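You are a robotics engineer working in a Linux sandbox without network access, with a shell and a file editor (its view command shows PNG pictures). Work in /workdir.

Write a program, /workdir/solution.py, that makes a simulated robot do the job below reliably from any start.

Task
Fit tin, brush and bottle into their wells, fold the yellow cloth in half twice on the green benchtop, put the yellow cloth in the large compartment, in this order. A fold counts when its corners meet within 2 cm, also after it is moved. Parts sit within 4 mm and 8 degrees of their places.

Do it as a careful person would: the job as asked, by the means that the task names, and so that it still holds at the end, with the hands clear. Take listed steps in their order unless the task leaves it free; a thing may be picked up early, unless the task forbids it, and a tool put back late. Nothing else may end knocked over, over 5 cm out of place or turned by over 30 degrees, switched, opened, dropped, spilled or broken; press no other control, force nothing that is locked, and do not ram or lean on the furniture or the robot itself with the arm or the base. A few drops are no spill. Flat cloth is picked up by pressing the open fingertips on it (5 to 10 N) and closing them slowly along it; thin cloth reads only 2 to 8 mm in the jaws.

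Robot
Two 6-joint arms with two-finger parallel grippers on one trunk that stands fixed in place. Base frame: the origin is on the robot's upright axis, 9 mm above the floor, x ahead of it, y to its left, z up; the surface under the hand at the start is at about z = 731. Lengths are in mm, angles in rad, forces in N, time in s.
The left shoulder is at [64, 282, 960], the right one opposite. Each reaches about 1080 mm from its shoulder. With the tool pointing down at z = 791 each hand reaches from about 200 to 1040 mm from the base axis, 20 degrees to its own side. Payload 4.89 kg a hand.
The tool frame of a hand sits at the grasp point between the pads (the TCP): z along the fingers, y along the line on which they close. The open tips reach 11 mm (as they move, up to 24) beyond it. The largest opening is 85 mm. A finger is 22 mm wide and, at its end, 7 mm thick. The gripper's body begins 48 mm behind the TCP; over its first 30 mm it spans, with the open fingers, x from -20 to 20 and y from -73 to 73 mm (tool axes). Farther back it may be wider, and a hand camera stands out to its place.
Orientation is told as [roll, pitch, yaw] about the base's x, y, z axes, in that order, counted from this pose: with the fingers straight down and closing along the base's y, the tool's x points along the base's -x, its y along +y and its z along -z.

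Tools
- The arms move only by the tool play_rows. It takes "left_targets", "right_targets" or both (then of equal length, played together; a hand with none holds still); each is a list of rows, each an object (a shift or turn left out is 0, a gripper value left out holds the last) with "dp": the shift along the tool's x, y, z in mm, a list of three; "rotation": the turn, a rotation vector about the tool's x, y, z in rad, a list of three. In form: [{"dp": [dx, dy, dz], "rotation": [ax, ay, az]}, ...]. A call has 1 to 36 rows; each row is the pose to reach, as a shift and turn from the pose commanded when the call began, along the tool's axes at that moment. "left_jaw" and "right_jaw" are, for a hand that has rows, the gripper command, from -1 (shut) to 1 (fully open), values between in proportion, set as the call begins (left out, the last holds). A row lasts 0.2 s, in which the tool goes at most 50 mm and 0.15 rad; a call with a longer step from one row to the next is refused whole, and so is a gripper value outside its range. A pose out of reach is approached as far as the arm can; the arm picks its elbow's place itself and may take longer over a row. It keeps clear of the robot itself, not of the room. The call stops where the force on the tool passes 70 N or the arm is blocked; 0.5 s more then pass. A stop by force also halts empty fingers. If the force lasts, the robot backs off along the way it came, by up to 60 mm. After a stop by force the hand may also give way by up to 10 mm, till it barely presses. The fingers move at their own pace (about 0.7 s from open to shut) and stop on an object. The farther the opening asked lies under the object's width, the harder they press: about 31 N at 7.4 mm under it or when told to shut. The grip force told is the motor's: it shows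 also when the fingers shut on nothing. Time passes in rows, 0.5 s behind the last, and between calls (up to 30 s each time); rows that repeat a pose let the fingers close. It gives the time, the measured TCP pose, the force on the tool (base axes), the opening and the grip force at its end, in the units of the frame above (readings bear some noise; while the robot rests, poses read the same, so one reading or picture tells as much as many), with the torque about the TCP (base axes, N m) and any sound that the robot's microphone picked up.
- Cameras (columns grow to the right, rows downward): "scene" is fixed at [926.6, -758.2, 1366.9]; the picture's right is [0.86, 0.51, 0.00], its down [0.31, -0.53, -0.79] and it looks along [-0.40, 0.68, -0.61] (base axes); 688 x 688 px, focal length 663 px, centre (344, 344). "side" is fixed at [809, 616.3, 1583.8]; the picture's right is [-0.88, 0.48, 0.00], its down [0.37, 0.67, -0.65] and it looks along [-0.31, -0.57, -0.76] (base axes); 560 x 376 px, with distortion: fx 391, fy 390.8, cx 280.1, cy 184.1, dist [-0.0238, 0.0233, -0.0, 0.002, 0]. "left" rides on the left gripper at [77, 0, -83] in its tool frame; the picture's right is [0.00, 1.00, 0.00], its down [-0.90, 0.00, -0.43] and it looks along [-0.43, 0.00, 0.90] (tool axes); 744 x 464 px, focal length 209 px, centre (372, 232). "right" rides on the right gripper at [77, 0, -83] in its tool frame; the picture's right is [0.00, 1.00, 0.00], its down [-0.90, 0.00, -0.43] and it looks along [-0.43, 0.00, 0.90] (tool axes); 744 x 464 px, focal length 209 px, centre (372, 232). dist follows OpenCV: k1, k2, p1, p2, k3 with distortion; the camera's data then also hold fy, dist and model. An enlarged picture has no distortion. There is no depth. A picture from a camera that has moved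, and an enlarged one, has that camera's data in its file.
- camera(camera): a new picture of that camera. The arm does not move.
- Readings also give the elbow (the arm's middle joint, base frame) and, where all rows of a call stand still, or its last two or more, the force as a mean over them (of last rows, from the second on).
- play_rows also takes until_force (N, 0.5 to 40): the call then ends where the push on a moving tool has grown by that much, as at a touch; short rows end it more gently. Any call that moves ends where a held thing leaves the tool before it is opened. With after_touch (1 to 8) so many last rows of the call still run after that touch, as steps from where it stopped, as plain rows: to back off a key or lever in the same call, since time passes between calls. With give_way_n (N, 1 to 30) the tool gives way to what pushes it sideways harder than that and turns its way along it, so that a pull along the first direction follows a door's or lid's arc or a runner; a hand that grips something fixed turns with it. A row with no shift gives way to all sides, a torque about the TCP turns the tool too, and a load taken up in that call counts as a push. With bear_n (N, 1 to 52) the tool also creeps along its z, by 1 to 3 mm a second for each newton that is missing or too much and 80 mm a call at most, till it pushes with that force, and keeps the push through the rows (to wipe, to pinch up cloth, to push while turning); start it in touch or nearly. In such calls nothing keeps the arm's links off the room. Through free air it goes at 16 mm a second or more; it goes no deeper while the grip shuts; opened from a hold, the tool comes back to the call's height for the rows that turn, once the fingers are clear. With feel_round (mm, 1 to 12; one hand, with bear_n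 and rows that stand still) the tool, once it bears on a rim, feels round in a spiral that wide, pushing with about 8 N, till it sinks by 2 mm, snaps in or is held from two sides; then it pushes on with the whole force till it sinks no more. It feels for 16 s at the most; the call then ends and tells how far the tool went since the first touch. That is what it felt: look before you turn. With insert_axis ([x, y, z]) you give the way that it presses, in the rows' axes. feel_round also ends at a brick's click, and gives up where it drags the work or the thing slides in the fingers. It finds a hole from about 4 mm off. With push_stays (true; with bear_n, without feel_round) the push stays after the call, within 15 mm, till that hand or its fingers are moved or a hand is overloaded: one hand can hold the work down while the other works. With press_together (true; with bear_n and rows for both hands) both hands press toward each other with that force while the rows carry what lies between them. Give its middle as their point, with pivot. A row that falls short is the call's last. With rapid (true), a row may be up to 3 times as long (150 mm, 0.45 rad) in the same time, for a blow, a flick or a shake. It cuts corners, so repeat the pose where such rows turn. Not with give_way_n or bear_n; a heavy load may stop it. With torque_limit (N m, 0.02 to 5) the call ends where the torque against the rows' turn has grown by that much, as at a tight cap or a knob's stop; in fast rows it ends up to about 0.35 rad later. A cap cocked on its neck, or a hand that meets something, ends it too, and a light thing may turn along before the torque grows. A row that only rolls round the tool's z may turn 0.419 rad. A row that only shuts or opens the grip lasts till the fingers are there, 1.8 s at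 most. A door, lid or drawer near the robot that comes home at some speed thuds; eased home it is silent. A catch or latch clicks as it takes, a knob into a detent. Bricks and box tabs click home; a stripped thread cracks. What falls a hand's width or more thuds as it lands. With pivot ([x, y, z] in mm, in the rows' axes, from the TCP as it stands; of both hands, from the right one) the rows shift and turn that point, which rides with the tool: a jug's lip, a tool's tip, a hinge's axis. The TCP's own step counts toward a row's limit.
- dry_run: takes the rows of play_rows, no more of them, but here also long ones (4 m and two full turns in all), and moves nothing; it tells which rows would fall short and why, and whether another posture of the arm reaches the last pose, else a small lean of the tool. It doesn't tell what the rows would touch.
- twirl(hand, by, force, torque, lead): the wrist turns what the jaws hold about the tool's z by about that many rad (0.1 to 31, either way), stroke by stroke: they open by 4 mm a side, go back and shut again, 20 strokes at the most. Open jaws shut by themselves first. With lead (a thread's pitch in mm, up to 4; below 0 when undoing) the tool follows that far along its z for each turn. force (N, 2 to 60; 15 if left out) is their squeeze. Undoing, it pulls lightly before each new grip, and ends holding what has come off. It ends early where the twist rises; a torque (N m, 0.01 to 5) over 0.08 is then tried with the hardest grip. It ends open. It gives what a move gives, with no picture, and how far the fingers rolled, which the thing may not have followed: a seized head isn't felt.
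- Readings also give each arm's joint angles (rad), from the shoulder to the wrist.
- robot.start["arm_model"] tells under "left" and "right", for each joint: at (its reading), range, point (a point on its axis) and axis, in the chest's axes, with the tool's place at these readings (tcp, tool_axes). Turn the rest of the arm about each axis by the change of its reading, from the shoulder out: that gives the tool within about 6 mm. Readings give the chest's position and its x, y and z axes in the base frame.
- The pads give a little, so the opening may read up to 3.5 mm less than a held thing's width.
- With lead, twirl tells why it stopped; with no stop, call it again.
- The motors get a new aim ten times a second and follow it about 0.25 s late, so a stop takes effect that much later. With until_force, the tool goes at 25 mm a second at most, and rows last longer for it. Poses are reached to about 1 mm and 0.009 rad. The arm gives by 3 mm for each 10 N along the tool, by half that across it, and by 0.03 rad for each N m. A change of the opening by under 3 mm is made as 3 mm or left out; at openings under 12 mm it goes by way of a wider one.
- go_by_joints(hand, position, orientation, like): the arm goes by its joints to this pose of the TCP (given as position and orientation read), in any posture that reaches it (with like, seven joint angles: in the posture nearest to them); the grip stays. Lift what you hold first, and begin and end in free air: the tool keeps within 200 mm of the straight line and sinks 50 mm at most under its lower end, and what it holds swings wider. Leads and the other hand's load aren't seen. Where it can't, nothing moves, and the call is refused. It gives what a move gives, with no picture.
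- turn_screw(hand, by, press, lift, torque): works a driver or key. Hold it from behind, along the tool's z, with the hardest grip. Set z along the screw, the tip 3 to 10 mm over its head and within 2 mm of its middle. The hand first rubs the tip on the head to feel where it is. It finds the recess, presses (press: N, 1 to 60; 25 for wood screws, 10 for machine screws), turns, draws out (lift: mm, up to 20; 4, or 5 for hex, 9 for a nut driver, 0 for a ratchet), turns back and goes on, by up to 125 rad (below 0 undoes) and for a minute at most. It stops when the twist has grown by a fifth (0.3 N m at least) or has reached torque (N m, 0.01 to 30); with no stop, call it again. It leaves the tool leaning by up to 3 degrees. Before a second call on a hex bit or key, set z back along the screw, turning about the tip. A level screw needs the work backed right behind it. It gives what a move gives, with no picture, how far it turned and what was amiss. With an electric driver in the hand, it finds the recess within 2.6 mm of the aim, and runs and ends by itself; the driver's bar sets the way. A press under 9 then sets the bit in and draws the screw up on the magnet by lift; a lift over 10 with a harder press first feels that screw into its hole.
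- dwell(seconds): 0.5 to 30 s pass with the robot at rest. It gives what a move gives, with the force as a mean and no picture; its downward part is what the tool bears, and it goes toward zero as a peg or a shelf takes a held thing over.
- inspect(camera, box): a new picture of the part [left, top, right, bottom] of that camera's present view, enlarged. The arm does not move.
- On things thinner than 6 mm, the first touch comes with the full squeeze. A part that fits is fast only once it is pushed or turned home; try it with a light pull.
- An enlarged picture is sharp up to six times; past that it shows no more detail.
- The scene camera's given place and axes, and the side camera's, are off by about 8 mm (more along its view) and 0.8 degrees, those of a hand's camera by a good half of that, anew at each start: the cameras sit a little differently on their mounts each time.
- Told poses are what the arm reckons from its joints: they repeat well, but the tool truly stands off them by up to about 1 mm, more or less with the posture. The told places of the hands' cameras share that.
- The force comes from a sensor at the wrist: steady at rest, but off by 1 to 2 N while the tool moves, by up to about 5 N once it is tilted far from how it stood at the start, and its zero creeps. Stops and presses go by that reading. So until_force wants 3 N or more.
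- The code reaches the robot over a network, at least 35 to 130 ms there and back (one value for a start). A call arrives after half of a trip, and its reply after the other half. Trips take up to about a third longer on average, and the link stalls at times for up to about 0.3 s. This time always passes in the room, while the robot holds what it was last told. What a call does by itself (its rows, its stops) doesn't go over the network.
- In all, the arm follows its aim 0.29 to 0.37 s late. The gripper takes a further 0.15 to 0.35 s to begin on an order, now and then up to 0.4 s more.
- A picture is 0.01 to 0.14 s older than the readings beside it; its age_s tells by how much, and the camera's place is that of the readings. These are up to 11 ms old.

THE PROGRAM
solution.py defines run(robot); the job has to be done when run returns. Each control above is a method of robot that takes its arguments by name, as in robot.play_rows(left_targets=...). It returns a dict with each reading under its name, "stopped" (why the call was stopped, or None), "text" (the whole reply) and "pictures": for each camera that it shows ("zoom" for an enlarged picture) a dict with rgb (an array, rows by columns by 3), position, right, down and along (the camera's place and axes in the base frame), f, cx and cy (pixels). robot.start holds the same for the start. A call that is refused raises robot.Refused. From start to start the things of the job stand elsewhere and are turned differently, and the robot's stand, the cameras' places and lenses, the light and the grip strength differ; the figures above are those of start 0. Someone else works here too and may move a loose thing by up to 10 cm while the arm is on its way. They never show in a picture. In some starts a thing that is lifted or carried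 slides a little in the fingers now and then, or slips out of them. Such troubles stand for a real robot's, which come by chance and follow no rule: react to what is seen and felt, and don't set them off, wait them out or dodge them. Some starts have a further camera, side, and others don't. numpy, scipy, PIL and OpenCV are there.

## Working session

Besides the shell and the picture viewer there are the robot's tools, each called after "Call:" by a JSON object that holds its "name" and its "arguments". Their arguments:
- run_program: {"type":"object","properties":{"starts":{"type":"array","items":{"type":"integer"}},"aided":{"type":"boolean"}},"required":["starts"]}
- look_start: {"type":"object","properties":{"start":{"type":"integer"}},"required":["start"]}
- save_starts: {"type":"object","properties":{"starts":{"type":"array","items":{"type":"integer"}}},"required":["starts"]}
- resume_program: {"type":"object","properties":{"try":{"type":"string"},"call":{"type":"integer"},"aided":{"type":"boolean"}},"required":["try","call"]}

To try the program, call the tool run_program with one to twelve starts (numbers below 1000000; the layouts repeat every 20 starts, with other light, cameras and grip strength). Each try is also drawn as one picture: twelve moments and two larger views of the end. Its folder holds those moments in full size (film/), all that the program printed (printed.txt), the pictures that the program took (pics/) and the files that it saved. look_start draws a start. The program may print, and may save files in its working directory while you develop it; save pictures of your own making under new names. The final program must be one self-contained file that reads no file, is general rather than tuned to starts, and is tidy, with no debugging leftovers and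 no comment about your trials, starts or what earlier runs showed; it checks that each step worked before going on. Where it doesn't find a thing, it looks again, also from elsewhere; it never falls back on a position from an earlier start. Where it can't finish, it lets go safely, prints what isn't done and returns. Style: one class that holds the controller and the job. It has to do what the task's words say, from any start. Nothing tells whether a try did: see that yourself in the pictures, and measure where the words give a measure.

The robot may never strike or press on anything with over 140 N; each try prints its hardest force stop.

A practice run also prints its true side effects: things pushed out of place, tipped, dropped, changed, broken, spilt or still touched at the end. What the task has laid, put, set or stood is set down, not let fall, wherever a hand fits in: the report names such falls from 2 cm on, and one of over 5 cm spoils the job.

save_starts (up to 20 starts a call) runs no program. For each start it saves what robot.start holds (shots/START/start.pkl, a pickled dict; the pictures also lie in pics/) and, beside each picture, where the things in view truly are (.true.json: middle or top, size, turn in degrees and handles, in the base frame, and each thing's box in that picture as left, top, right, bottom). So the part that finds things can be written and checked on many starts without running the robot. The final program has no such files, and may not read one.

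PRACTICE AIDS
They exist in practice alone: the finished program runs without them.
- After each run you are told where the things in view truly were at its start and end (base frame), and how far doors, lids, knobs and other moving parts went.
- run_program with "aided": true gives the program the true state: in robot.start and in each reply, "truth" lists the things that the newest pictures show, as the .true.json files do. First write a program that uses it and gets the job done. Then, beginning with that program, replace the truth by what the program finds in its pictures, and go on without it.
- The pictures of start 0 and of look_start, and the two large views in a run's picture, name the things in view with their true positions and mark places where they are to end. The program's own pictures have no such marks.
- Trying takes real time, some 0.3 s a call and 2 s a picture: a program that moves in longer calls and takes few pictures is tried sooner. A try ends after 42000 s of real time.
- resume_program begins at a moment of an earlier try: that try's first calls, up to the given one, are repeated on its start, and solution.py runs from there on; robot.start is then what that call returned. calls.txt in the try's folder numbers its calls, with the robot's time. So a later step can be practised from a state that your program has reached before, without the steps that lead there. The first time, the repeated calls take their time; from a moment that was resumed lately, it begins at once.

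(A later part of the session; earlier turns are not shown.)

```bash
cd /workdir && ls && wc -l src/*.py && cat build.sh && cat src/00_head.py src/10_motion.py src/20_camera.py
```

```text
__pycache__
a1.py
a2.py
a3.py
build.sh
core.py
crop.py
dev.py
exp
mont.py
pics
runs
shots
solution.py
src
start0
t1.py
util.py
view
  136 src/00_head.py
  142 src/10_motion.py
  140 src/20_camera.py
  136 src/30_survey.py
  233 src/40_parts.py
  254 src/50_spread.py
   83 src/60_fold.py
   10 src/90_job.py
 1134 total
#!/bin/bash
# usage: build.sh [experiment.py [mark.pk ...]]
cd /workdir; cat src/*.py > core.py
if [ -z "$1" ]; then cp core.py solution.py; exit; fi
cat core.py dev.py > solution.py
if [ -n "$2" ]; then python3 -c "
import sys,zlib,base64
print('BLOB =', repr(base64.b64encode(zlib.compress(open(sys.argv[1],'rb').read())).decode()))" $2 >> solution.py; fi
cat $1 >> solution.py; python3 -m py_compile solution.py
"""Packs a boot-care box: tin, brush and bottle go into their wells, then the yellow cloth is
spread, folded in half twice and laid into the large compartment.

Lengths are in mm, angles in rad. A hand's pose is [x, y, z, yaw, lean_x, lean_y]: the fingers
point down, leaning toward the horizontal vector `lean` by its length. A place on the bench is
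[x, y, angle].
"""
import cv2
import numpy as np
from scipy import ndimage
from scipy.optimize import least_squares
from scipy.spatial.transform import Rotation

HANDS = ("left", "right")
SIDE = {"left": 1.0, "right": -1.0}
OTHER = {"left": "right", "right": "left"}
OPEN = 85.0

# The box, measured from the middle of its insert: first toward the insert's outer long side,
# then along the insert toward the tin's well.
INSERT_HALF = (40.0, 103.0)
BOX_HEIGHT = 28.0
BOX_MIDDLE, BOX_HALF = (-103.0, 0.0), (146.0, 106.0)
COMPARTMENT_MIDDLE = (-143.0, 0.0)
WELL_DEPTH = 10.0

# half: half length and half width of the outline seen from above, which lies at `outline_z`;
# width: across the jaws; tips: height of the fingertips over the part's foot while it is held.
PARTS = {
    "tin": dict(half=(28.0, 28.0), outline_z=24.0, height=25.0, width=56.0, tips=12.5,
                well=68.0, well_half=(29.0, 29.0)),
    "brush": dict(half=(40.0, 17.0), outline_z=25.0, height=28.0, width=34.0, tips=13.0,
                  well=-12.0, well_half=(18.0, 41.0)),
    "bottle": dict(half=(10.0, 10.0), outline_z=65.0, height=66.0, width=30.0, tips=18.0,
                   well=-81.0, well_half=(16.0, 16.0)),
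}
HEAP_HEIGHT = 85.0
CLOTH_SIDE = 305.0
LAYING_LEAN = 0.7


def vec(*values):
    return np.array(values, float)


def norm(v):
    return np.linalg.norm(v, axis=-1)


def unit(v):
    return np.asarray(v, float) / np.maximum(norm(v), 1e-9)[..., None]


def heading(angle):
    return vec(np.cos(angle), np.sin(angle))


def bearing(v):
    return np.arctan2(v[1], v[0])


def wrap(angle, period=2 * np.pi):
    return (angle + period / 2) % period - period / 2


def turned(points, angle):
    return np.asarray(points, float) @ np.array([heading(angle), heading(angle + np.pi / 2)])


def placed(points, place):
    return turned(points, place[2]) + place[:2]


def rectangle(half):
    return np.array([(-1, -1), (1, -1), (1, 1), (-1, 1)]) * np.asarray(half, float)


def pose(xy, z, yaw=0.0, lean=(0.0, 0.0)):
    return vec(xy[0], xy[1], z, yaw, lean[0], lean[1])


def at_height(q, z):
    return pose(q, z, q[3], q[4:])


def drawn_back(q, distance):
    """The pose moved against the direction in which its fingers point."""
    return q - np.append(distance * tool_axes(q)[:, 2], np.zeros(3))


def tool_axes(q):
    turn = Rotation.from_rotvec([q[5], -q[4], 0]) * Rotation.from_rotvec([0, 0, q[3]])
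    return turn.as_matrix() @ np.diag([-1.0, 1.0, -1.0])


def tip_length(opening):
    """How far the fingertips reach beyond the grasp point at this opening."""
    return np.interp(opening, [0, 20, 40, 60, 85], [23.8, 24.1, 22.3, 18.8, 10.8])


def contour(points):
    return np.ascontiguousarray(points, np.float32)


def resampled(polygon, step):
    """Evenly spaced points along a closed polygon, counter-clockwise."""
    if cv2.contourArea(contour(polygon), oriented=True) < 0:
        polygon = polygon[::-1]
    ring = np.vstack([polygon, polygon[:1]])
    along = np.append(0, np.cumsum(norm(np.diff(ring, axis=0))))
    marks = np.arange(0, along[-1] - step / 2, step)
    return np.column_stack([np.interp(marks, along, coordinate) for coordinate in ring.T])


def depth_inside(polygon, point):
    """Distance of a point from a polygon's rim, negative outside."""
    return cv2.pointPolygonTest(contour(polygon), (float(point[0]), float(point[1])), True)


class BootCareJob:
    """The controller and the job. A step that cannot be finished raises RuntimeError."""

    def __init__(self, robot):
        self.robot = robot
        self.reading = robot.start
        self.mount = {hand: np.zeros(6) for hand in HANDS}
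        self.bench_z = 740.0
        self.bench = None
        self.box = None
        self.places = {}
        self.seated = []
        self.heap = None
        self.stage = None
        self.let_go_at = [vec(0, 0)]
        self.done = []

    # ------------------------------------------------------------------ arms

    def where(self, hand):
        """The measured pose; its yaw is counted along the wrist's own range of turn."""
        turn = Rotation.from_euler("xyz", self.reading[hand + "_orientation"]).as_matrix()
        lean = unit(-turn[:2, 2]) * np.arccos(np.clip(turn[2, 2], -1, 1))
        ahead = Rotation.from_rotvec([-lean[1], lean[0], 0]).apply(turn[:, 0])
        joints = self.reading[hand + "_joint angles"]
        rough = SIDE[hand] * (joints[6] - joints[0])
        position = self.reading[hand + "_position"]
        return pose(position, position[2], rough + wrap(bearing(ahead) - rough), lean)

    def opening(self, hand):
        return self.reading[hand + "_width"]

    def arm_base(self, hand):
        return vec(*self.robot.start["arm_model"][hand]["point"][0][:2])

    def arm_bearing(self, hand, xy):
        """The direction in which the arm stretches when its wrist stands over xy."""
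        away = xy[:2] - self.arm_base(hand)
        return bearing(away) + SIDE[hand] * np.arcsin(134 / max(norm(away), 135))

    def spare_reach(self, hand, q):
        """How much farther the arm could stretch or fold at this pose."""
        along = tool_axes(q)[:, 2]
        wrist = q[:3] - 242 * along
        angle = self.arm_bearing(hand, wrist)
        wrist = wrist - 100 * unit(np.cross([*heading(angle + np.pi / 2), 0], -along))
        out = (wrist[:2] - self.arm_base(hand)) @ heading(angle)
        stretch = np.hypot(out, wrist[2] - 960)
        return min(805 - stretch, stretch - 220, out - 80)

    def easy_yaw(self, hand, xy, yaw, period=np.pi):
        """Of the yaws that equal `yaw` up to `period`, the one that twists the wrist least."""
        straight = self.arm_bearing(hand, xy)
        return straight + wrap(yaw - straight, period)

    def rows_for(self, hand, path):
        start, rows, turn = self.where(hand), [], np.zeros(3)
        axes = tool_axes(start)
        for q in path:
            short = Rotation.from_matrix(axes.T @ tool_axes(q)).as_rotvec()
            turn = min(short, short - 2 * np.pi * unit(short), key=lambda way: norm(way - turn))
            rows.append(dict(dp=(axes.T @ (q[:3] - start[:3])).tolist(), rotation=turn.tolist()))
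        return rows

    def play(self, paths, jaws=None, **options):
        """Plays lists of poses, one pose a row; tells whether all of them ran."""
        for first in range(0, max(map(len, paths.values())), 36):
            call = {hand + "_targets": self.rows_for(hand, path[first:first + 36]) for hand, path in paths.items()}
            for hand, opening in (jaws or {}).items():
                call[hand + "_jaw"] = float(np.clip(2 * opening / OPEN - 1, -1, 1))
            self.reading = self.robot.play_rows(**call, **options)
            if self.reading["stopped"]:
                return False
        return True

    def paths_through(self, goals, step, turn_step=0.13):
        """For each hand the poses, at most `step` apart, that lead through its goals in step with the other."""
        ways = np.array([np.vstack([self.where(hand), goal]) for hand, goal in goals.items()]).swapaxes(0, 1)
        rows = []
        for start, end in zip(ways, ways[1:]):
            change = end - start
            turn = abs(change[:, 3]) + norm(change[:, 4:])
            count = int(np.ceil(max(norm(change[:, :3]).max() / step, turn.max() / turn_step, 1)))
            rows += [start + change * (i + 1) / count for i in range(count)]
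        return {hand: [row[i] for row in rows] for i, hand in enumerate(goals)}

    def move(self, goals, step=40.0, jaws=None, rest=0, **options):
        paths = self.paths_through(goals, step)
        return self.play({hand: path + path[-1:] * rest for hand, path in paths.items()}, jaws, **options)

    def can_move(self, goals):
        """Whether the arms get through these poses without meeting a limit or each other."""
        paths = self.paths_through(goals, 120, 0.4)
        reply = self.robot.dry_run(**{hand + "_targets": self.rows_for(hand, path[:36]) for hand, path in paths.items()})
        return "fall short" not in reply["text"]

    def fingertips(self, hand):
        return drawn_back(self.where(hand), -tip_length(0))[:3] - [0, 0, self.bench_z]

    def tip_pose(self, xy, height, yaw, lean=(0.0, 0.0)):
        """The pose at which the shut fingertips are at xy, `height` over the bench."""
        return drawn_back(pose(xy, self.bench_z + height, yaw, lean), tip_length(0))

    def reaching(self, hand, xy, height, yaw, lean=(0.0, 0.0), across=None):
        """A tip pose that leans as far as the arm needs to get there, if given only along `across`."""
        outward = unit(xy - self.arm_base(hand))
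        if across is not None:
            outward = across * np.sign(across @ outward)
        straight = self.arm_bearing(hand, xy)
        yaw = straight + np.clip(yaw - straight, -2.8, 2.8)
        for more in np.arange(0, 1.0 if across is None else 0.35, 0.02):
            q = self.tip_pose(xy, height, yaw, lean + more * outward)
            if self.spare_reach(hand, q) > 15:
                break
        return q

    def settle(self, hand, goal):
        """Goes to a pose and corrects what is left of the error."""
        for _ in range(4):
            self.move({hand: goal}, step=20, rest=1)
            error = self.where(hand) - goal
            if norm(error[:2]) < 0.25 and abs(error[3:]).max() < 0.005:
                break

    def grip(self, jaws, rows=5, **options):
        self.play({hand: [self.where(hand)] * rows for hand in jaws}, jaws, **options)

    def touch_down(self, hand, lowest, force=4.0, step=4.0):
        """Lowers the hand until it touches something; tells whether it did."""
        return not self.move({hand: at_height(self.where(hand), lowest)}, step, until_force=force)

    def rise(self, hand, height, step=40.0):
        here = self.where(hand)
        if here[2] < self.bench_z + height - 3:
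            return self.move({hand: at_height(here, self.bench_z + height)}, step)
        return True

    def rest_pose(self, hand):
        outward = SIDE[hand] * 0.7
        xy = self.arm_base(hand) + 450 * heading(outward)
        return pose(xy, self.bench_z + 280, self.arm_bearing(hand, xy))

    def way_to(self, hand, goal):
        """Poses that lead an empty hand to a goal over everything that stands on the bench."""
        here, safe = self.where(hand), self.bench_z + 130
        if norm(goal[:2] - here[:2]) < 12:
            return [here, here, goal]
        return [at_height(here, max(here[2], safe)), at_height(goal, max(goal[2], safe)), goal]

    def withdraw(self, hand):
        if norm((self.where(hand) - self.rest_pose(hand))[:3]) > 30:
            self.move({hand: self.way_to(hand, self.rest_pose(hand))}, step=48)

    def travel(self, hand, goal, opening=None, rest=0):
        """Takes an empty hand to a pose, once the other arm has withdrawn to its side."""
        self.withdraw(OTHER[hand])
        jaws = None if opening is None else {hand: opening}
        return self.move({hand: self.way_to(hand, goal)}, step=48, jaws=jaws, rest=rest)

    # --------------------------------------------------------------- cameras

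    @staticmethod
    def remounted(view, mount):
        """The view with its camera shifted and turned by `mount`, in the camera's own axes."""
        return dict(view, position=view["position"] + view["axes"] @ mount[:3],
                    axes=view["axes"] @ Rotation.from_rotvec(mount[3:]).as_matrix())

    def calibrated(self, view):
        return self.remounted(dict(view, **view["told"]), self.mount[view["hand"]])

    @staticmethod
    def project(view, xy, z):
        points = np.concatenate([xy, np.broadcast_to(z, xy.shape[:-1])[..., None]], -1)
        seen = (points - view["position"]) @ view["axes"]
        return view["centre"] + view["f"] * seen[..., :2] / np.maximum(seen[..., 2:], 1.0)

    @staticmethod
    def on_plane(view, pixels, z):
        rays = (pixels - view["centre"]) / view["f"] @ view["axes"][:, :2].T + view["axes"][:, 2]
        drop = np.asarray(z - view["position"][2])[..., None]
        return view["position"][:2] + rays[..., :2] * drop / rays[..., 2:]

    @staticmethod
    def balanced(rgb):
        """The picture scaled so that the bench, its greenest large area, reads (1, 1, 1)."""
        image = cv2.GaussianBlur(np.float32(rgb), (0, 0), 0.7) + 6
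        colours = cv2.resize(image, None, fx=0.2, fy=0.2, interpolation=cv2.INTER_AREA).reshape(-1, 3)
        colours = colours[colours[:, 1] > 0.45 * np.percentile(colours[:, 1], 85)]
        tint = np.log(colours[:, ::2] / colours[:, 1:2])
        bench = tint[:, 0] <= np.percentile(tint[:, 0], 15)
        for _ in range(3):
            distance = norm(tint - np.median(tint[bench], axis=0))
            bench = distance <= max(0.05, np.percentile(distance, 2))
        return image / np.median(colours[bench], axis=0)

    def look(self, hand, area=None, z=None):
        """A picture from a hand's camera, enlarged to the points `area` at height z if given."""
        if area is None:
            picture = self.robot.camera(camera=hand)["pictures"][hand]
        else:
            whole, here = self.robot.start["pictures"][hand], self.where(hand)
            size = vec(*whole["rgb"].shape[1::-1])
            axes = tool_axes(here)
            camera = dict(position=here[:3] + axes @ vec(77, 0, -83), f=whole["f"], centre=size / 2,
                          axes=axes @ np.array([[0, -0.902, -0.432], [1, 0, 0], [0, -0.432, 0.902]]))
            pixels = self.project(self.remounted(camera, self.mount[hand]), area, z)
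            low = np.clip(pixels.min(axis=0) - 3, 0, size - 40)
            high = np.clip(pixels.max(axis=0) + 3, low + 40, size)
            picture = self.robot.inspect(camera=hand, box=[int(v) for v in (*low, *high)])["pictures"]["zoom"]
        told = dict(position=vec(*picture["position"]),
                    axes=np.array([picture["right"], picture["down"], picture["along"]], float).T)
        return self.calibrated(dict(hand=hand, told=told, f=picture["f"], image=self.balanced(picture["rgb"]),
                                    centre=vec(picture["cx"], picture["cy"]) - 0.5))

    def vantage(self, hand, xy, height, yaw=None, spare=25.0):
        """A pose whose camera looks at xy from `height` over the bench, or from as near as it gets."""
        yaw = self.arm_bearing(hand, xy) if yaw is None else yaw
        ahead, homeward = heading(yaw), unit(self.arm_base(hand) + vec(450, 0) - xy)
        for shortfall in np.arange(0, 900, 10):
            eye = xy + shortfall * homeward
            q = pose(eye, self.bench_z + height, yaw, ahead * 0.9 * np.arctan2((xy - eye) @ ahead, height))
            q[:3] -= tool_axes(q) @ vec(77, 0, -83)
            if self.spare_reach(hand, q) > spare:
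                break
        return q

    def plan_view(self, view, middle, half, z, cell):
        """The picture laid onto a level plane: its colours, and the point that each cell stands for."""
        xs, ys = (np.arange(m - h, m + h + cell / 2, cell) for m, h in zip(middle, np.broadcast_to(half, 2)))
        points = np.dstack(np.meshgrid(xs, ys, indexing="ij"))
        pixels = np.float32(self.project(view, points, z))
        blur = 0.4 * cell * view["f"] / norm(view["position"] - [*middle, z])
        image = cv2.GaussianBlur(view["image"], (0, 0), blur) if blur > 0.6 else view["image"]
        colours = cv2.remap(image, pixels[..., 0], pixels[..., 1], cv2.INTER_LINEAR, borderValue=(0.01,) * 3)
        return colours, points

    @staticmethod
    def tints(colours):
        """Masks for the bench's green and for the colours of the things on it."""
        red, green, blue = np.moveaxis(np.log(colours), -1, 0)
        a, b = red - green, blue - green
        hue = np.degrees(np.arctan2(b - 0.12, a - 0.16))
        lit = colours.max(axis=-1) > 0.25
        warm = lit & (a - b > 0.2) & (a > 0.1)
        return dict(bench=(abs(a) < 0.075) & (abs(b) < 0.12) & (green > -0.9), warm=warm,
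                    red=warm & (hue > -36) & (a > 0.33), blue=lit & (b - a > 0.33),
                    dark=colours.max(axis=-1) < 0.62, yellowness=-b)

    @staticmethod
    def blobs(mask, points, least):
        """The outlines of a mask's patches of at least `least` square mm, largest first."""
        contours = cv2.findContours(np.uint8(mask), cv2.RETR_EXTERNAL, cv2.CHAIN_APPROX_NONE)[0]
        outlines = [np.float32(points[c[:, 0, 1], c[:, 0, 0]]) for c in contours]
        return sorted((o for o in outlines if cv2.contourArea(o) >= least), key=cv2.contourArea, reverse=True)

    @staticmethod
    def outline(half, middle=(0.0, 0.0), inward=False):
        """Points and normals [x, y, nx, ny] along a circle, or a rectangle if the halves differ."""
        if half[0] == half[1]:
            normals = np.array([heading(a) for a in np.linspace(0, 2 * np.pi, 40, endpoint=False)])
            points = normals * half[0]
        else:
            corners = rectangle(half)
            sides = np.roll(corners, -1, axis=0) - corners
            shares = np.linspace(0.2, 0.8, 14) if min(half) < 30 else np.linspace(0.05, 0.95, 24)
            points = (corners[:, None] + sides[:, None] * shares[:, None]).reshape(-1, 2)
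            normals = np.repeat(unit(turned(sides, -np.pi / 2)), len(shares), axis=0)
        return np.hstack([points + middle, -normals if inward else normals])

    def find_edges(self, view, image, outline, place, z, span):
        """The pixels where `image` falls most steeply along the normals of a placed outline."""
        points, normals = placed(outline[:, :2], place), turned(outline[:, 2:], place[2])
        steps = np.linspace(-span, span, 61)
        pixels = self.project(view, points[:, None] + steps[:, None] * normals[:, None], np.reshape(z, (-1, 1)))
        profile = ndimage.map_coordinates(image, [pixels[..., 1], pixels[..., 0]], order=1, mode="nearest")
        fall = -ndimage.gaussian_filter1d(profile, 2.0, axis=1, order=1, mode="nearest")
        near_peak = abs(np.arange(len(steps)) - fall.argmax(axis=1)[:, None]) <= 9
        weight = np.maximum(fall - 0.6 * fall.max(axis=1, keepdims=True), 0) * near_peak + 1e-9
        offsets = weight @ steps / weight.sum(axis=1)
        return self.project(view, points + offsets[:, None] * normals, z)

    def edge_errors(self, view, edges, outline, place, z):
        gaps = self.on_plane(view, edges, z) - placed(outline[:, :2], place)
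        return (gaps * turned(outline[:, 2:], place[2])).sum(axis=1)

    def fit_outline(self, view, image, outline, place, z, spans):
        """Fits a level outline to a picture's edges. Gives its place, the height that its size
        speaks for, the edges, and the share of them that lie on it."""
        guess = vec(*place, z)
        for span in spans:
            edges = self.find_edges(view, image, outline, guess[:3], guess[3], span)
            start = guess

            def errors(x):
                return np.append(self.edge_errors(view, edges, outline, x[:3], x[3]), 0.01 * (x - start))

            guess = least_squares(errors, start, loss="cauchy", f_scale=span / 6, x_scale=[1, 1, 0.02, 3]).x
        return guess[:3], guess[3], edges, np.mean(abs(errors(guess)[:-4]) < 0.6)
```

```bash
cd /workdir && cat src/30_survey.py src/40_parts.py
```

```text
    # ---------------------------------------------------- bench and box

    def survey(self):
        """Finds the bench, its height and the box, and calibrates both hand cameras on the box."""
        lookouts = {hand: pose((500, SIDE[hand] * 260), self.bench_z + 330, 0.0, (0.15, 0)) for hand in HANDS}
        self.move(lookouts, jaws={hand: OPEN for hand in HANDS}, rest=1)
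        views = [self.look(hand) for hand in HANDS]
        self.map_bench(views)
        self.feel_bench(views)
        self.map_bench(views)
        self.box = self.search("the box", self.spot_box, views, "right")
        self.travel("right", self.vantage("right", self.box[:2], 330), OPEN, rest=1)
        self.box = self.search("the box", self.spot_box, [self.look("right")], "right")
        for hand in ("right", "left"):
            if not any(self.calibrate(hand) for _ in range(3)):
                raise RuntimeError(f"the {hand} camera could not be calibrated")
        views = [self.calibrated(view) for view in views]
        self.map_bench(views)
        for view in views[::-1]:
            self.note_things(view)

    def bare_bench(self, views):
        plans = [self.plan_view(view, (750, 0), (550, 1000), self.bench_z, 4.0) for view in views]
        bare = np.any([self.tints(colours)["bench"] for colours, _ in plans], axis=0)
        return ndimage.binary_opening(bare, iterations=2), plans[0][1]

    def map_bench(self, views):
        patches = self.blobs(*self.bare_bench(views), least=150000)
        if not patches:
            raise RuntimeError("the green benchtop was not found")
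        self.bench = cv2.convexHull(patches[0])[:, 0]

    def feel_bench(self, views):
        """Finds the bench's height by touching it in its widest bare area."""
        bare, points = self.bare_bench(views)
        room = ndimage.distance_transform_edt(bare) * (norm(points - self.arm_base("right")) < 820)
        spot = points[np.unravel_index(room.argmax(), room.shape)]
        self.travel("right", pose(spot, self.bench_z + 100, self.arm_bearing("right", spot)), opening=0)
        if not self.touch_down("right", self.bench_z - 20, step=5):
            raise RuntimeError("the benchtop was not felt")
        self.bench_z = self.where("right")[2] - tip_length(self.opening("right"))
        self.rise("right", 130)

    def search(self, name, spot, views=(), first="left"):
        """What `spot` finds in the given views or, failing that, in new ones from all over the bench."""
        for view in views:
            found = spot(view)
            if found is not None:
                return found
        for x, y, yaw in ((560, 200, 0), (760, 200, 0), (560, 480, 0), (420, 150, 0), (700, 0, 1.2), (700, 400, -1.2)):
            for hand in (first, OTHER[first]):
                self.travel(hand, self.vantage(hand, vec(x, SIDE[hand] * y), 400, yaw), OPEN, rest=1)
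                found = spot(self.look(hand))
                if found is not None:
                    return found
        raise RuntimeError(f"{name} was not found")

    def spot_box(self, view):
        """The rough place of the insert: a pale warm rectangle with the dark compartment beside it."""
        z = self.bench_z + BOX_HEIGHT
        colours, points = self.plan_view(view, (700, 0), (450, 900), z, 2.0)
        tints = self.tints(colours)
        for patch in self.blobs(tints["warm"] & ~tints["dark"], points, least=7000):
            corners = cv2.boxPoints(cv2.minAreaRect(patch))
            short, long = sorted((corners[1] - corners[0], corners[2] - corners[1]), key=norm)
            if not (62 < norm(short) < 105 and 175 < norm(long) < 240):
                continue
            for angle in (bearing(short), bearing(-short)):
                place = vec(*corners.mean(axis=0), angle)
                floor = self.plan_view(view, placed((-120, 0), place), 40, z, 4.0)[0]
                if self.tints(floor)["dark"].mean() > 0.6 and not self.tints(floor)["bench"].mean() > 0.2:
                    return place
        return None

    def insert_outline(self):
        wells = [self.outline(part["well_half"], (0, part["well"]), inward=True)
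                 for name, part in PARTS.items() if name not in self.seated]
        return np.vstack([self.outline(INSERT_HALF)] + wells)

    def look_at_insert(self, hand):
        area = placed(rectangle(np.add(INSERT_HALF, 25)), self.box)
        return self.look(hand, area, self.bench_z + BOX_HEIGHT)

    def fit_insert(self, view, rough):
        image = view["image"][..., 0]
        place, z, _, _ = self.fit_outline(view, image, self.outline(INSERT_HALF), rough,
                                          self.bench_z + BOX_HEIGHT, (14, 6))
        return self.fit_outline(view, image, self.insert_outline(), place, z, (3, 2))

    def calibrate(self, hand):
        """Finds how the camera sits on the hand from views of the insert with the wrist turned."""
        views = []
        for twist, height in ((-1.5, 250), (0.0, 330), (1.5, 250), (0.0, 190)):
            yaw = self.arm_bearing(hand, self.box) + twist
            near = hand == "right"
            self.travel(hand, self.vantage(hand, self.box[:2], height + (0 if near else 90), yaw,
                                           spare=25 if near else 70), OPEN, rest=2)
            views.append(self.look_at_insert(hand))
        z, outline = self.bench_z + BOX_HEIGHT, self.insert_outline()
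        start = guess = np.append(np.zeros(6), self.box)
        box_trust = vec(0.01, 0.01, 1.0) if hand == "right" else vec(3.0, 3.0, 300.0)
        trust = np.concatenate([[0.6] * 3, [300.0] * 3, box_trust])
        for _ in range(2):
            edges = [self.fit_insert(self.calibrated(view), guess[6:])[2] for view in views]

            def errors(x):
                return np.concatenate([self.edge_errors(self.remounted(dict(view, **view["told"]), x[:6]),
                                                        found, outline, x[6:], z)
                                       for view, found in zip(views, edges)])

            def weighed(x):
                misses = errors(x)
                return np.append(misses / np.sqrt(np.hypot(1, misses / 0.4)), trust * (x - start) * 0.3)

            guess = least_squares(weighed, guess, x_scale=[1, 1, 1, 0.005, 0.005, 0.005, 1, 1, 0.01]).x
            self.mount[hand] = guess[:6]
        if np.median(abs(errors(guess)).reshape(len(views), -1), axis=1).max() > 0.8:
            self.mount[hand] = np.zeros(6)
            self.box = self.search("the box", self.spot_box, [self.look(hand)], "right")
            return False
        if hand == "right":
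            self.box = guess[6:]
        return True

    def measure_box(self, yaw=None):
        """Measures the box afresh from above its insert, and gives that view."""
        for _ in range(4):
            self.travel("right", self.vantage("right", self.box[:2], 215, yaw), rest=2)
            view = self.look_at_insert("right")
            place, z, _, share = self.fit_insert(view, self.box)
            if share > 0.55 and abs(z - self.bench_z - BOX_HEIGHT) < 4:
                self.box = place
                return view
            self.box = self.search("the box", self.spot_box, [self.look("right")], "right")
        raise RuntimeError("the box could not be measured")

    # ----------------------------------------------------------------- parts

    def box_outline(self, margin=0.0):
        return placed(rectangle(np.add(BOX_HALF, margin)) + BOX_MIDDLE, self.box)

    def well(self, name):
        return vec(*placed((0, PARTS[name]["well"]), self.box), self.box[2] + np.pi / 2)

    @staticmethod
    def region(polygon, points):
        """The mask of a plan view's cells that lie within a polygon."""
        cells = (polygon - points[0, 0]) / (points[1, 1] - points[0, 0])
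        return cv2.fillPoly(np.zeros(points.shape[:2], np.uint8), [np.int32(np.round(cells[:, ::-1]))], 1) > 0

    def cloth_mask(self, colours, points, share=0.72):
        """The cells that are about as yellow as the yellowest large patch on the bench."""
        tints = self.tints(colours)
        cell = points[1, 0, 0] - points[0, 0, 0]
        warm = tints["warm"] & ~tints["red"] & self.region(self.bench, points)
        levels = np.sort(tints["yellowness"][warm & ~tints["dark"]])[::-1]
        count = int(5000 / cell ** 2)
        return warm & (tints["yellowness"] > max(share * levels[count], 0.42 * share)) if len(levels) > count else warm & False

    def spot_part(self, name, view):
        """The rough place of a part in a view, by its colour and shape."""
        part, cell = PARTS[name], 2.0
        colours, points = self.plan_view(view, (700, 0), (450, 900), self.bench_z + part["outline_z"], cell)
        tints = self.tints(colours)
        if name == "brush":
            mask = tints["warm"] & ~tints["red"] & ~self.cloth_mask(colours, points)
            mask &= ~self.region(placed(rectangle(np.add(INSERT_HALF, 8)), self.box), points)
        else:
            mask = tints["red" if name == "tin" else "blue"]
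        allowed = self.region(self.bench, points)
        offsets = np.dstack(np.mgrid[-28:29, -28:29]) * cell
        best, found = 0.45, None
        for angle in np.arange(0, np.pi, np.pi / 18) if name == "brush" else (0.0,):
            beyond = (abs(turned(offsets, -angle)) - part["half"]).max(axis=-1) if name == "brush" \
                else norm(offsets) - part["half"][0]
            inner, ring = beyond < -1, (beyond > 3) & (beyond < 12)
            score = cv2.filter2D(np.float32(mask), -1, inner / inner.sum() - 0.9 * ring / ring.sum()) * allowed
            if score.max() > best:
                best, found = score.max(), vec(*points[np.unravel_index(score.argmax(), score.shape)], angle)
        return found

    def note_things(self, view):
        """Notes where the loose parts and the crumpled cloth lie, to keep clear of them."""
        for name in PARTS:
            found = None if name in self.seated else self.spot_part(name, view)
            if found is not None:
                self.places[name] = found
        colours, points = self.plan_view(view, (700, 0), (450, 900), self.bench_z + 15, 2.0)
        patches = self.blobs(ndimage.binary_opening(self.cloth_mask(colours, points)), points, least=5000)
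        if patches:
            self.heap = patches[0][::4]

    def obstacles(self, but):
        """Points [x, y, height] along the rims of everything on the bench but one part."""
        def rim(corners):
            return np.vstack([np.linspace(a, b, 30) for a, b in zip(corners, np.roll(corners, -1, axis=0))])

        rims = [(rim(self.box_outline()), BOX_HEIGHT)]
        if self.heap is not None:
            rims.append((self.heap, HEAP_HEIGHT))
        for name, part in PARTS.items():
            shape = self.outline((part["half"][0] if name == "brush" else part["width"] / 2, part["width"] / 2))[:, :2]
            if name in self.seated:
                rims.append((placed(shape, self.well(name)), BOX_HEIGHT - WELL_DEPTH + part["height"]))
            elif name != but and name in self.places:
                rims.append((placed(shape, self.places[name]), part["height"]))
        return np.vstack([np.column_stack([points, np.full(len(points), height)]) for points, height in rims])

    def finger_room(self, name, xy, yaw, opening, foot=0.0):
        """The least gap between the hand, about to take a part, and the things around it."""
        things = self.obstacles(name)
        over_tips = things[:, 2] - foot - PARTS[name]["tips"]
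        offsets = abs(turned(things[:, :2] - xy, -yaw))
        beyond = offsets - np.column_stack([np.full(len(things), 14.0),
                                            opening / 2 + np.interp(over_tips, [15, 60], [10, 34])])
        return norm(np.maximum(beyond, 0))[over_tips > -3].min(initial=60.0)

    def grasp_yaw(self, hand, name, place):
        if name == "brush":
            return self.easy_yaw(hand, place, place[2])
        straight = self.arm_bearing(hand, place)
        return straight + max(np.arange(-1.5, 1.6, 0.15), key=lambda twist: min(35, self.finger_room(
            name, place[:2], straight + twist, PARTS[name]["width"] + 16)) - 3 * abs(twist))

    def fit_part(self, name, view, rough, foot):
        """Fits a part's outline in a view from above. Gives its place and the height of its foot."""
        part, image = PARTS[name], view["image"]
        shade = image[..., 2] - image[..., 0] if name == "bottle" else image[..., 0] - image[..., 1]
        place, z, _, share = self.fit_outline(view, shade, self.outline(part["half"]), rough,
                                              self.bench_z + foot + part["outline_z"], (8, 4, 2))
        return (place, z - self.bench_z - part["outline_z"]) if share > 0.6 else None

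    def look_down_on(self, hand, name, place, yaw, foot=0.0):
        part = PARTS[name]
        self.travel(hand, self.vantage(hand, place[:2], 215 + foot, yaw, spare=5), part["width"] + 16, rest=2)
        return self.look(hand, rectangle((58, 58)) + place[:2], self.bench_z + foot + part["outline_z"])

    def hand_for(self, xy):
        return "right" if self.spare_reach("right", pose(xy, self.bench_z + 135)) > 25 else "left"

    def locate(self, name):
        """Measures a standing part from straight above. Gives the hand to take it, and its place."""
        for _ in range(6):
            if name not in self.places:
                self.places[name] = self.search("the " + name, lambda view: self.spot_part(name, view))
            rough = self.places[name]
            hand = self.hand_for(rough)
            view = self.look_down_on(hand, name, rough, self.grasp_yaw(hand, name, rough))
            seen = self.spot_part(name, view)
            fit = None if seen is None else self.fit_part(name, view, seen, 0.0)
            if fit is not None:
                self.places[name] = fit[0]
                if norm((fit[0] - rough)[:2]) < 12:
                    return hand, fit[0]
            else:
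                del self.places[name]
                self.rise(hand, 280)
                self.note_things(self.look(hand))
        raise RuntimeError(f"the {name} could not be measured")

    def holds(self, hand, name):
        return abs(self.opening(hand) - PARTS[name]["width"] + 1) < 3.5

    def let_go(self, hand, name):
        self.grip({hand: PARTS[name]["width"] + 10})
        self.move({hand: at_height(self.where(hand), self.where(hand)[2] + 60)}, step=20)

    def take(self, hand, name, place):
        """Grips a part. Gives its place as seen from the hand, or None if it was missed."""
        part = PARTS[name]
        grasp = pose(place, self.bench_z + part["tips"] + tip_length(part["width"]), self.grasp_yaw(hand, name, place))
        over = at_height(grasp, grasp[2] + part["height"] - part["tips"] + 12)
        self.move({hand: [at_height(over, self.where(hand)[2]), over]})
        self.settle(hand, over)
        if not self.touch_down(hand, grasp[2], force=6, step=5):
            here = self.where(hand)
            self.grip({hand: 0}, rows=6)
            if self.holds(hand, name):
                along = (place[:2] - here[:2]) @ heading(here[3])
                return vec(along, 0, 0)
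        self.let_go(hand, name)
        return None

    def clear_height(self, name, start, end):
        """How high a carried part's foot has to be on the way from start to end."""
        things = self.obstacles(name)
        share = np.clip((things[:, :2] - start) @ (end - start) / max(norm(end - start) ** 2, 1), 0, 1)
        distance = norm(things[:, :2] - start - share[:, None] * (end - start))
        sweep = max(PARTS[name]["half"][0] + 22, PARTS[name]["width"] / 2 + 30)
        below = np.interp(distance, [sweep, sweep + 1, 110, 111], [0, 45, 70, 500])
        return max((things[:, 2] - below).max(), 0) + 14

    def carry(self, hand, name, goal):
        """Carries a part to over `goal`, a pose at which its foot would stand on the bench."""
        start = self.where(hand)
        routes = [[start, goal]]
        for share in (0.0, 0.3, 0.6, 0.85):
            for aside in (-160, -80, 80, 160):
                via = start + (goal - start) * share
                via[:2] += aside * turned(unit((goal - start)[:2]), np.pi / 2)
                if depth_inside(self.bench, via) > 50 and self.spare_reach(hand, via) > 30:
                    routes.append([start, via, goal])

        def lifted(route):
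            stops = np.vstack([route[0]] + [np.linspace(a, b, int(norm((b - a)[:2]) / 40) + 2)[1:]
                                            for a, b in zip(route, route[1:])])
            legs = [self.clear_height(name, a[:2], b[:2]) for a, b in zip(stops, stops[1:])]
            stops[:, 2] = goal[2] + np.maximum(legs[:1] + legs, legs + legs[-1:])
            return stops

        stops = min(map(lifted, routes), key=lambda way: np.sum((way[:, 2] - goal[2] + 10) ** 2))
        return self.move({hand: stops}, step=30) and self.holds(hand, name)

    def handover_spot(self, name):
        """A bare spot that both hands reach."""
        things = self.obstacles(name)[:, :2]

        def merit(xy):
            reach = min(self.spare_reach(hand, pose(xy, self.bench_z + 135)) for hand in HANDS)
            room = min(norm(things - xy).min(), depth_inside(self.bench, xy), -depth_inside(self.box_outline(), xy))
            return min(reach - 40, room - 60, 70) - 0.02 * norm(xy - self.places[name][:2])

        return max((vec(x, y) for x in range(360, 860, 25) for y in range(-300, 400, 25)), key=merit)

    def hand_over(self, name):
        """Sets the part in the left hand down where the right hand reaches it."""
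        spot, here = self.handover_spot(name), self.where("left")
        yaw = self.easy_yaw("left", spot, self.arm_bearing("right", spot)) if name == "brush" else here[3]
        if self.carry("left", name, pose(spot, here[2], yaw)):
            self.touch_down("left", here[2] - 4)
        self.places[name] = vec(*self.where("left")[:2], self.where("left")[3])
        self.let_go("left", name)

    def insert(self, name, in_hand):
        """Brings the part in the right hand to its well and lowers it in."""
        part, well = PARTS[name], self.well(name)
        yaw = self.easy_yaw("right", well, well[2] if name == "brush" else self.box[2])
        goal = pose(well[:2] - turned(in_hand[:2], yaw), self.where("right")[2], yaw)
        rim, floor = goal[2] + BOX_HEIGHT, goal[2] + BOX_HEIGHT - WELL_DEPTH
        if self.carry("right", name, goal):
            self.settle("right", at_height(goal, rim + 7))
            self.touch_down("right", floor - 4, step=2.5)
            if self.where("right")[2] > floor + 3:
                self.grip({"right": 0}, bear_n=8, feel_round=4)
        self.places[name] = vec(*self.where("right")[:2], self.where("right")[3])
        self.let_go("right", name)

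    def sits_in_well(self, name):
        well, foot = self.well(name), BOX_HEIGHT - WELL_DEPTH
        view = self.look_down_on("right", name, well, self.where("right")[3], foot)
        fit = self.fit_part(name, view, well, foot)
        return fit is not None and norm((fit[0] - well)[:2]) < 2.5 and abs(fit[1] - foot) < 5

    def fit_into_well(self, name):
        for _ in range(8):
            self.measure_box(self.easy_yaw("right", self.box, self.box[2]))
            hand, place = self.locate(name)
            in_hand = self.take(hand, name, place)
            if in_hand is None:
                continue
            if hand == "left":
                self.hand_over(name)
                continue
            self.insert(name, in_hand)
            if self.sits_in_well(name):
                self.seated.append(name)
                return
        raise RuntimeError(f"the {name} would not go into its well")
```

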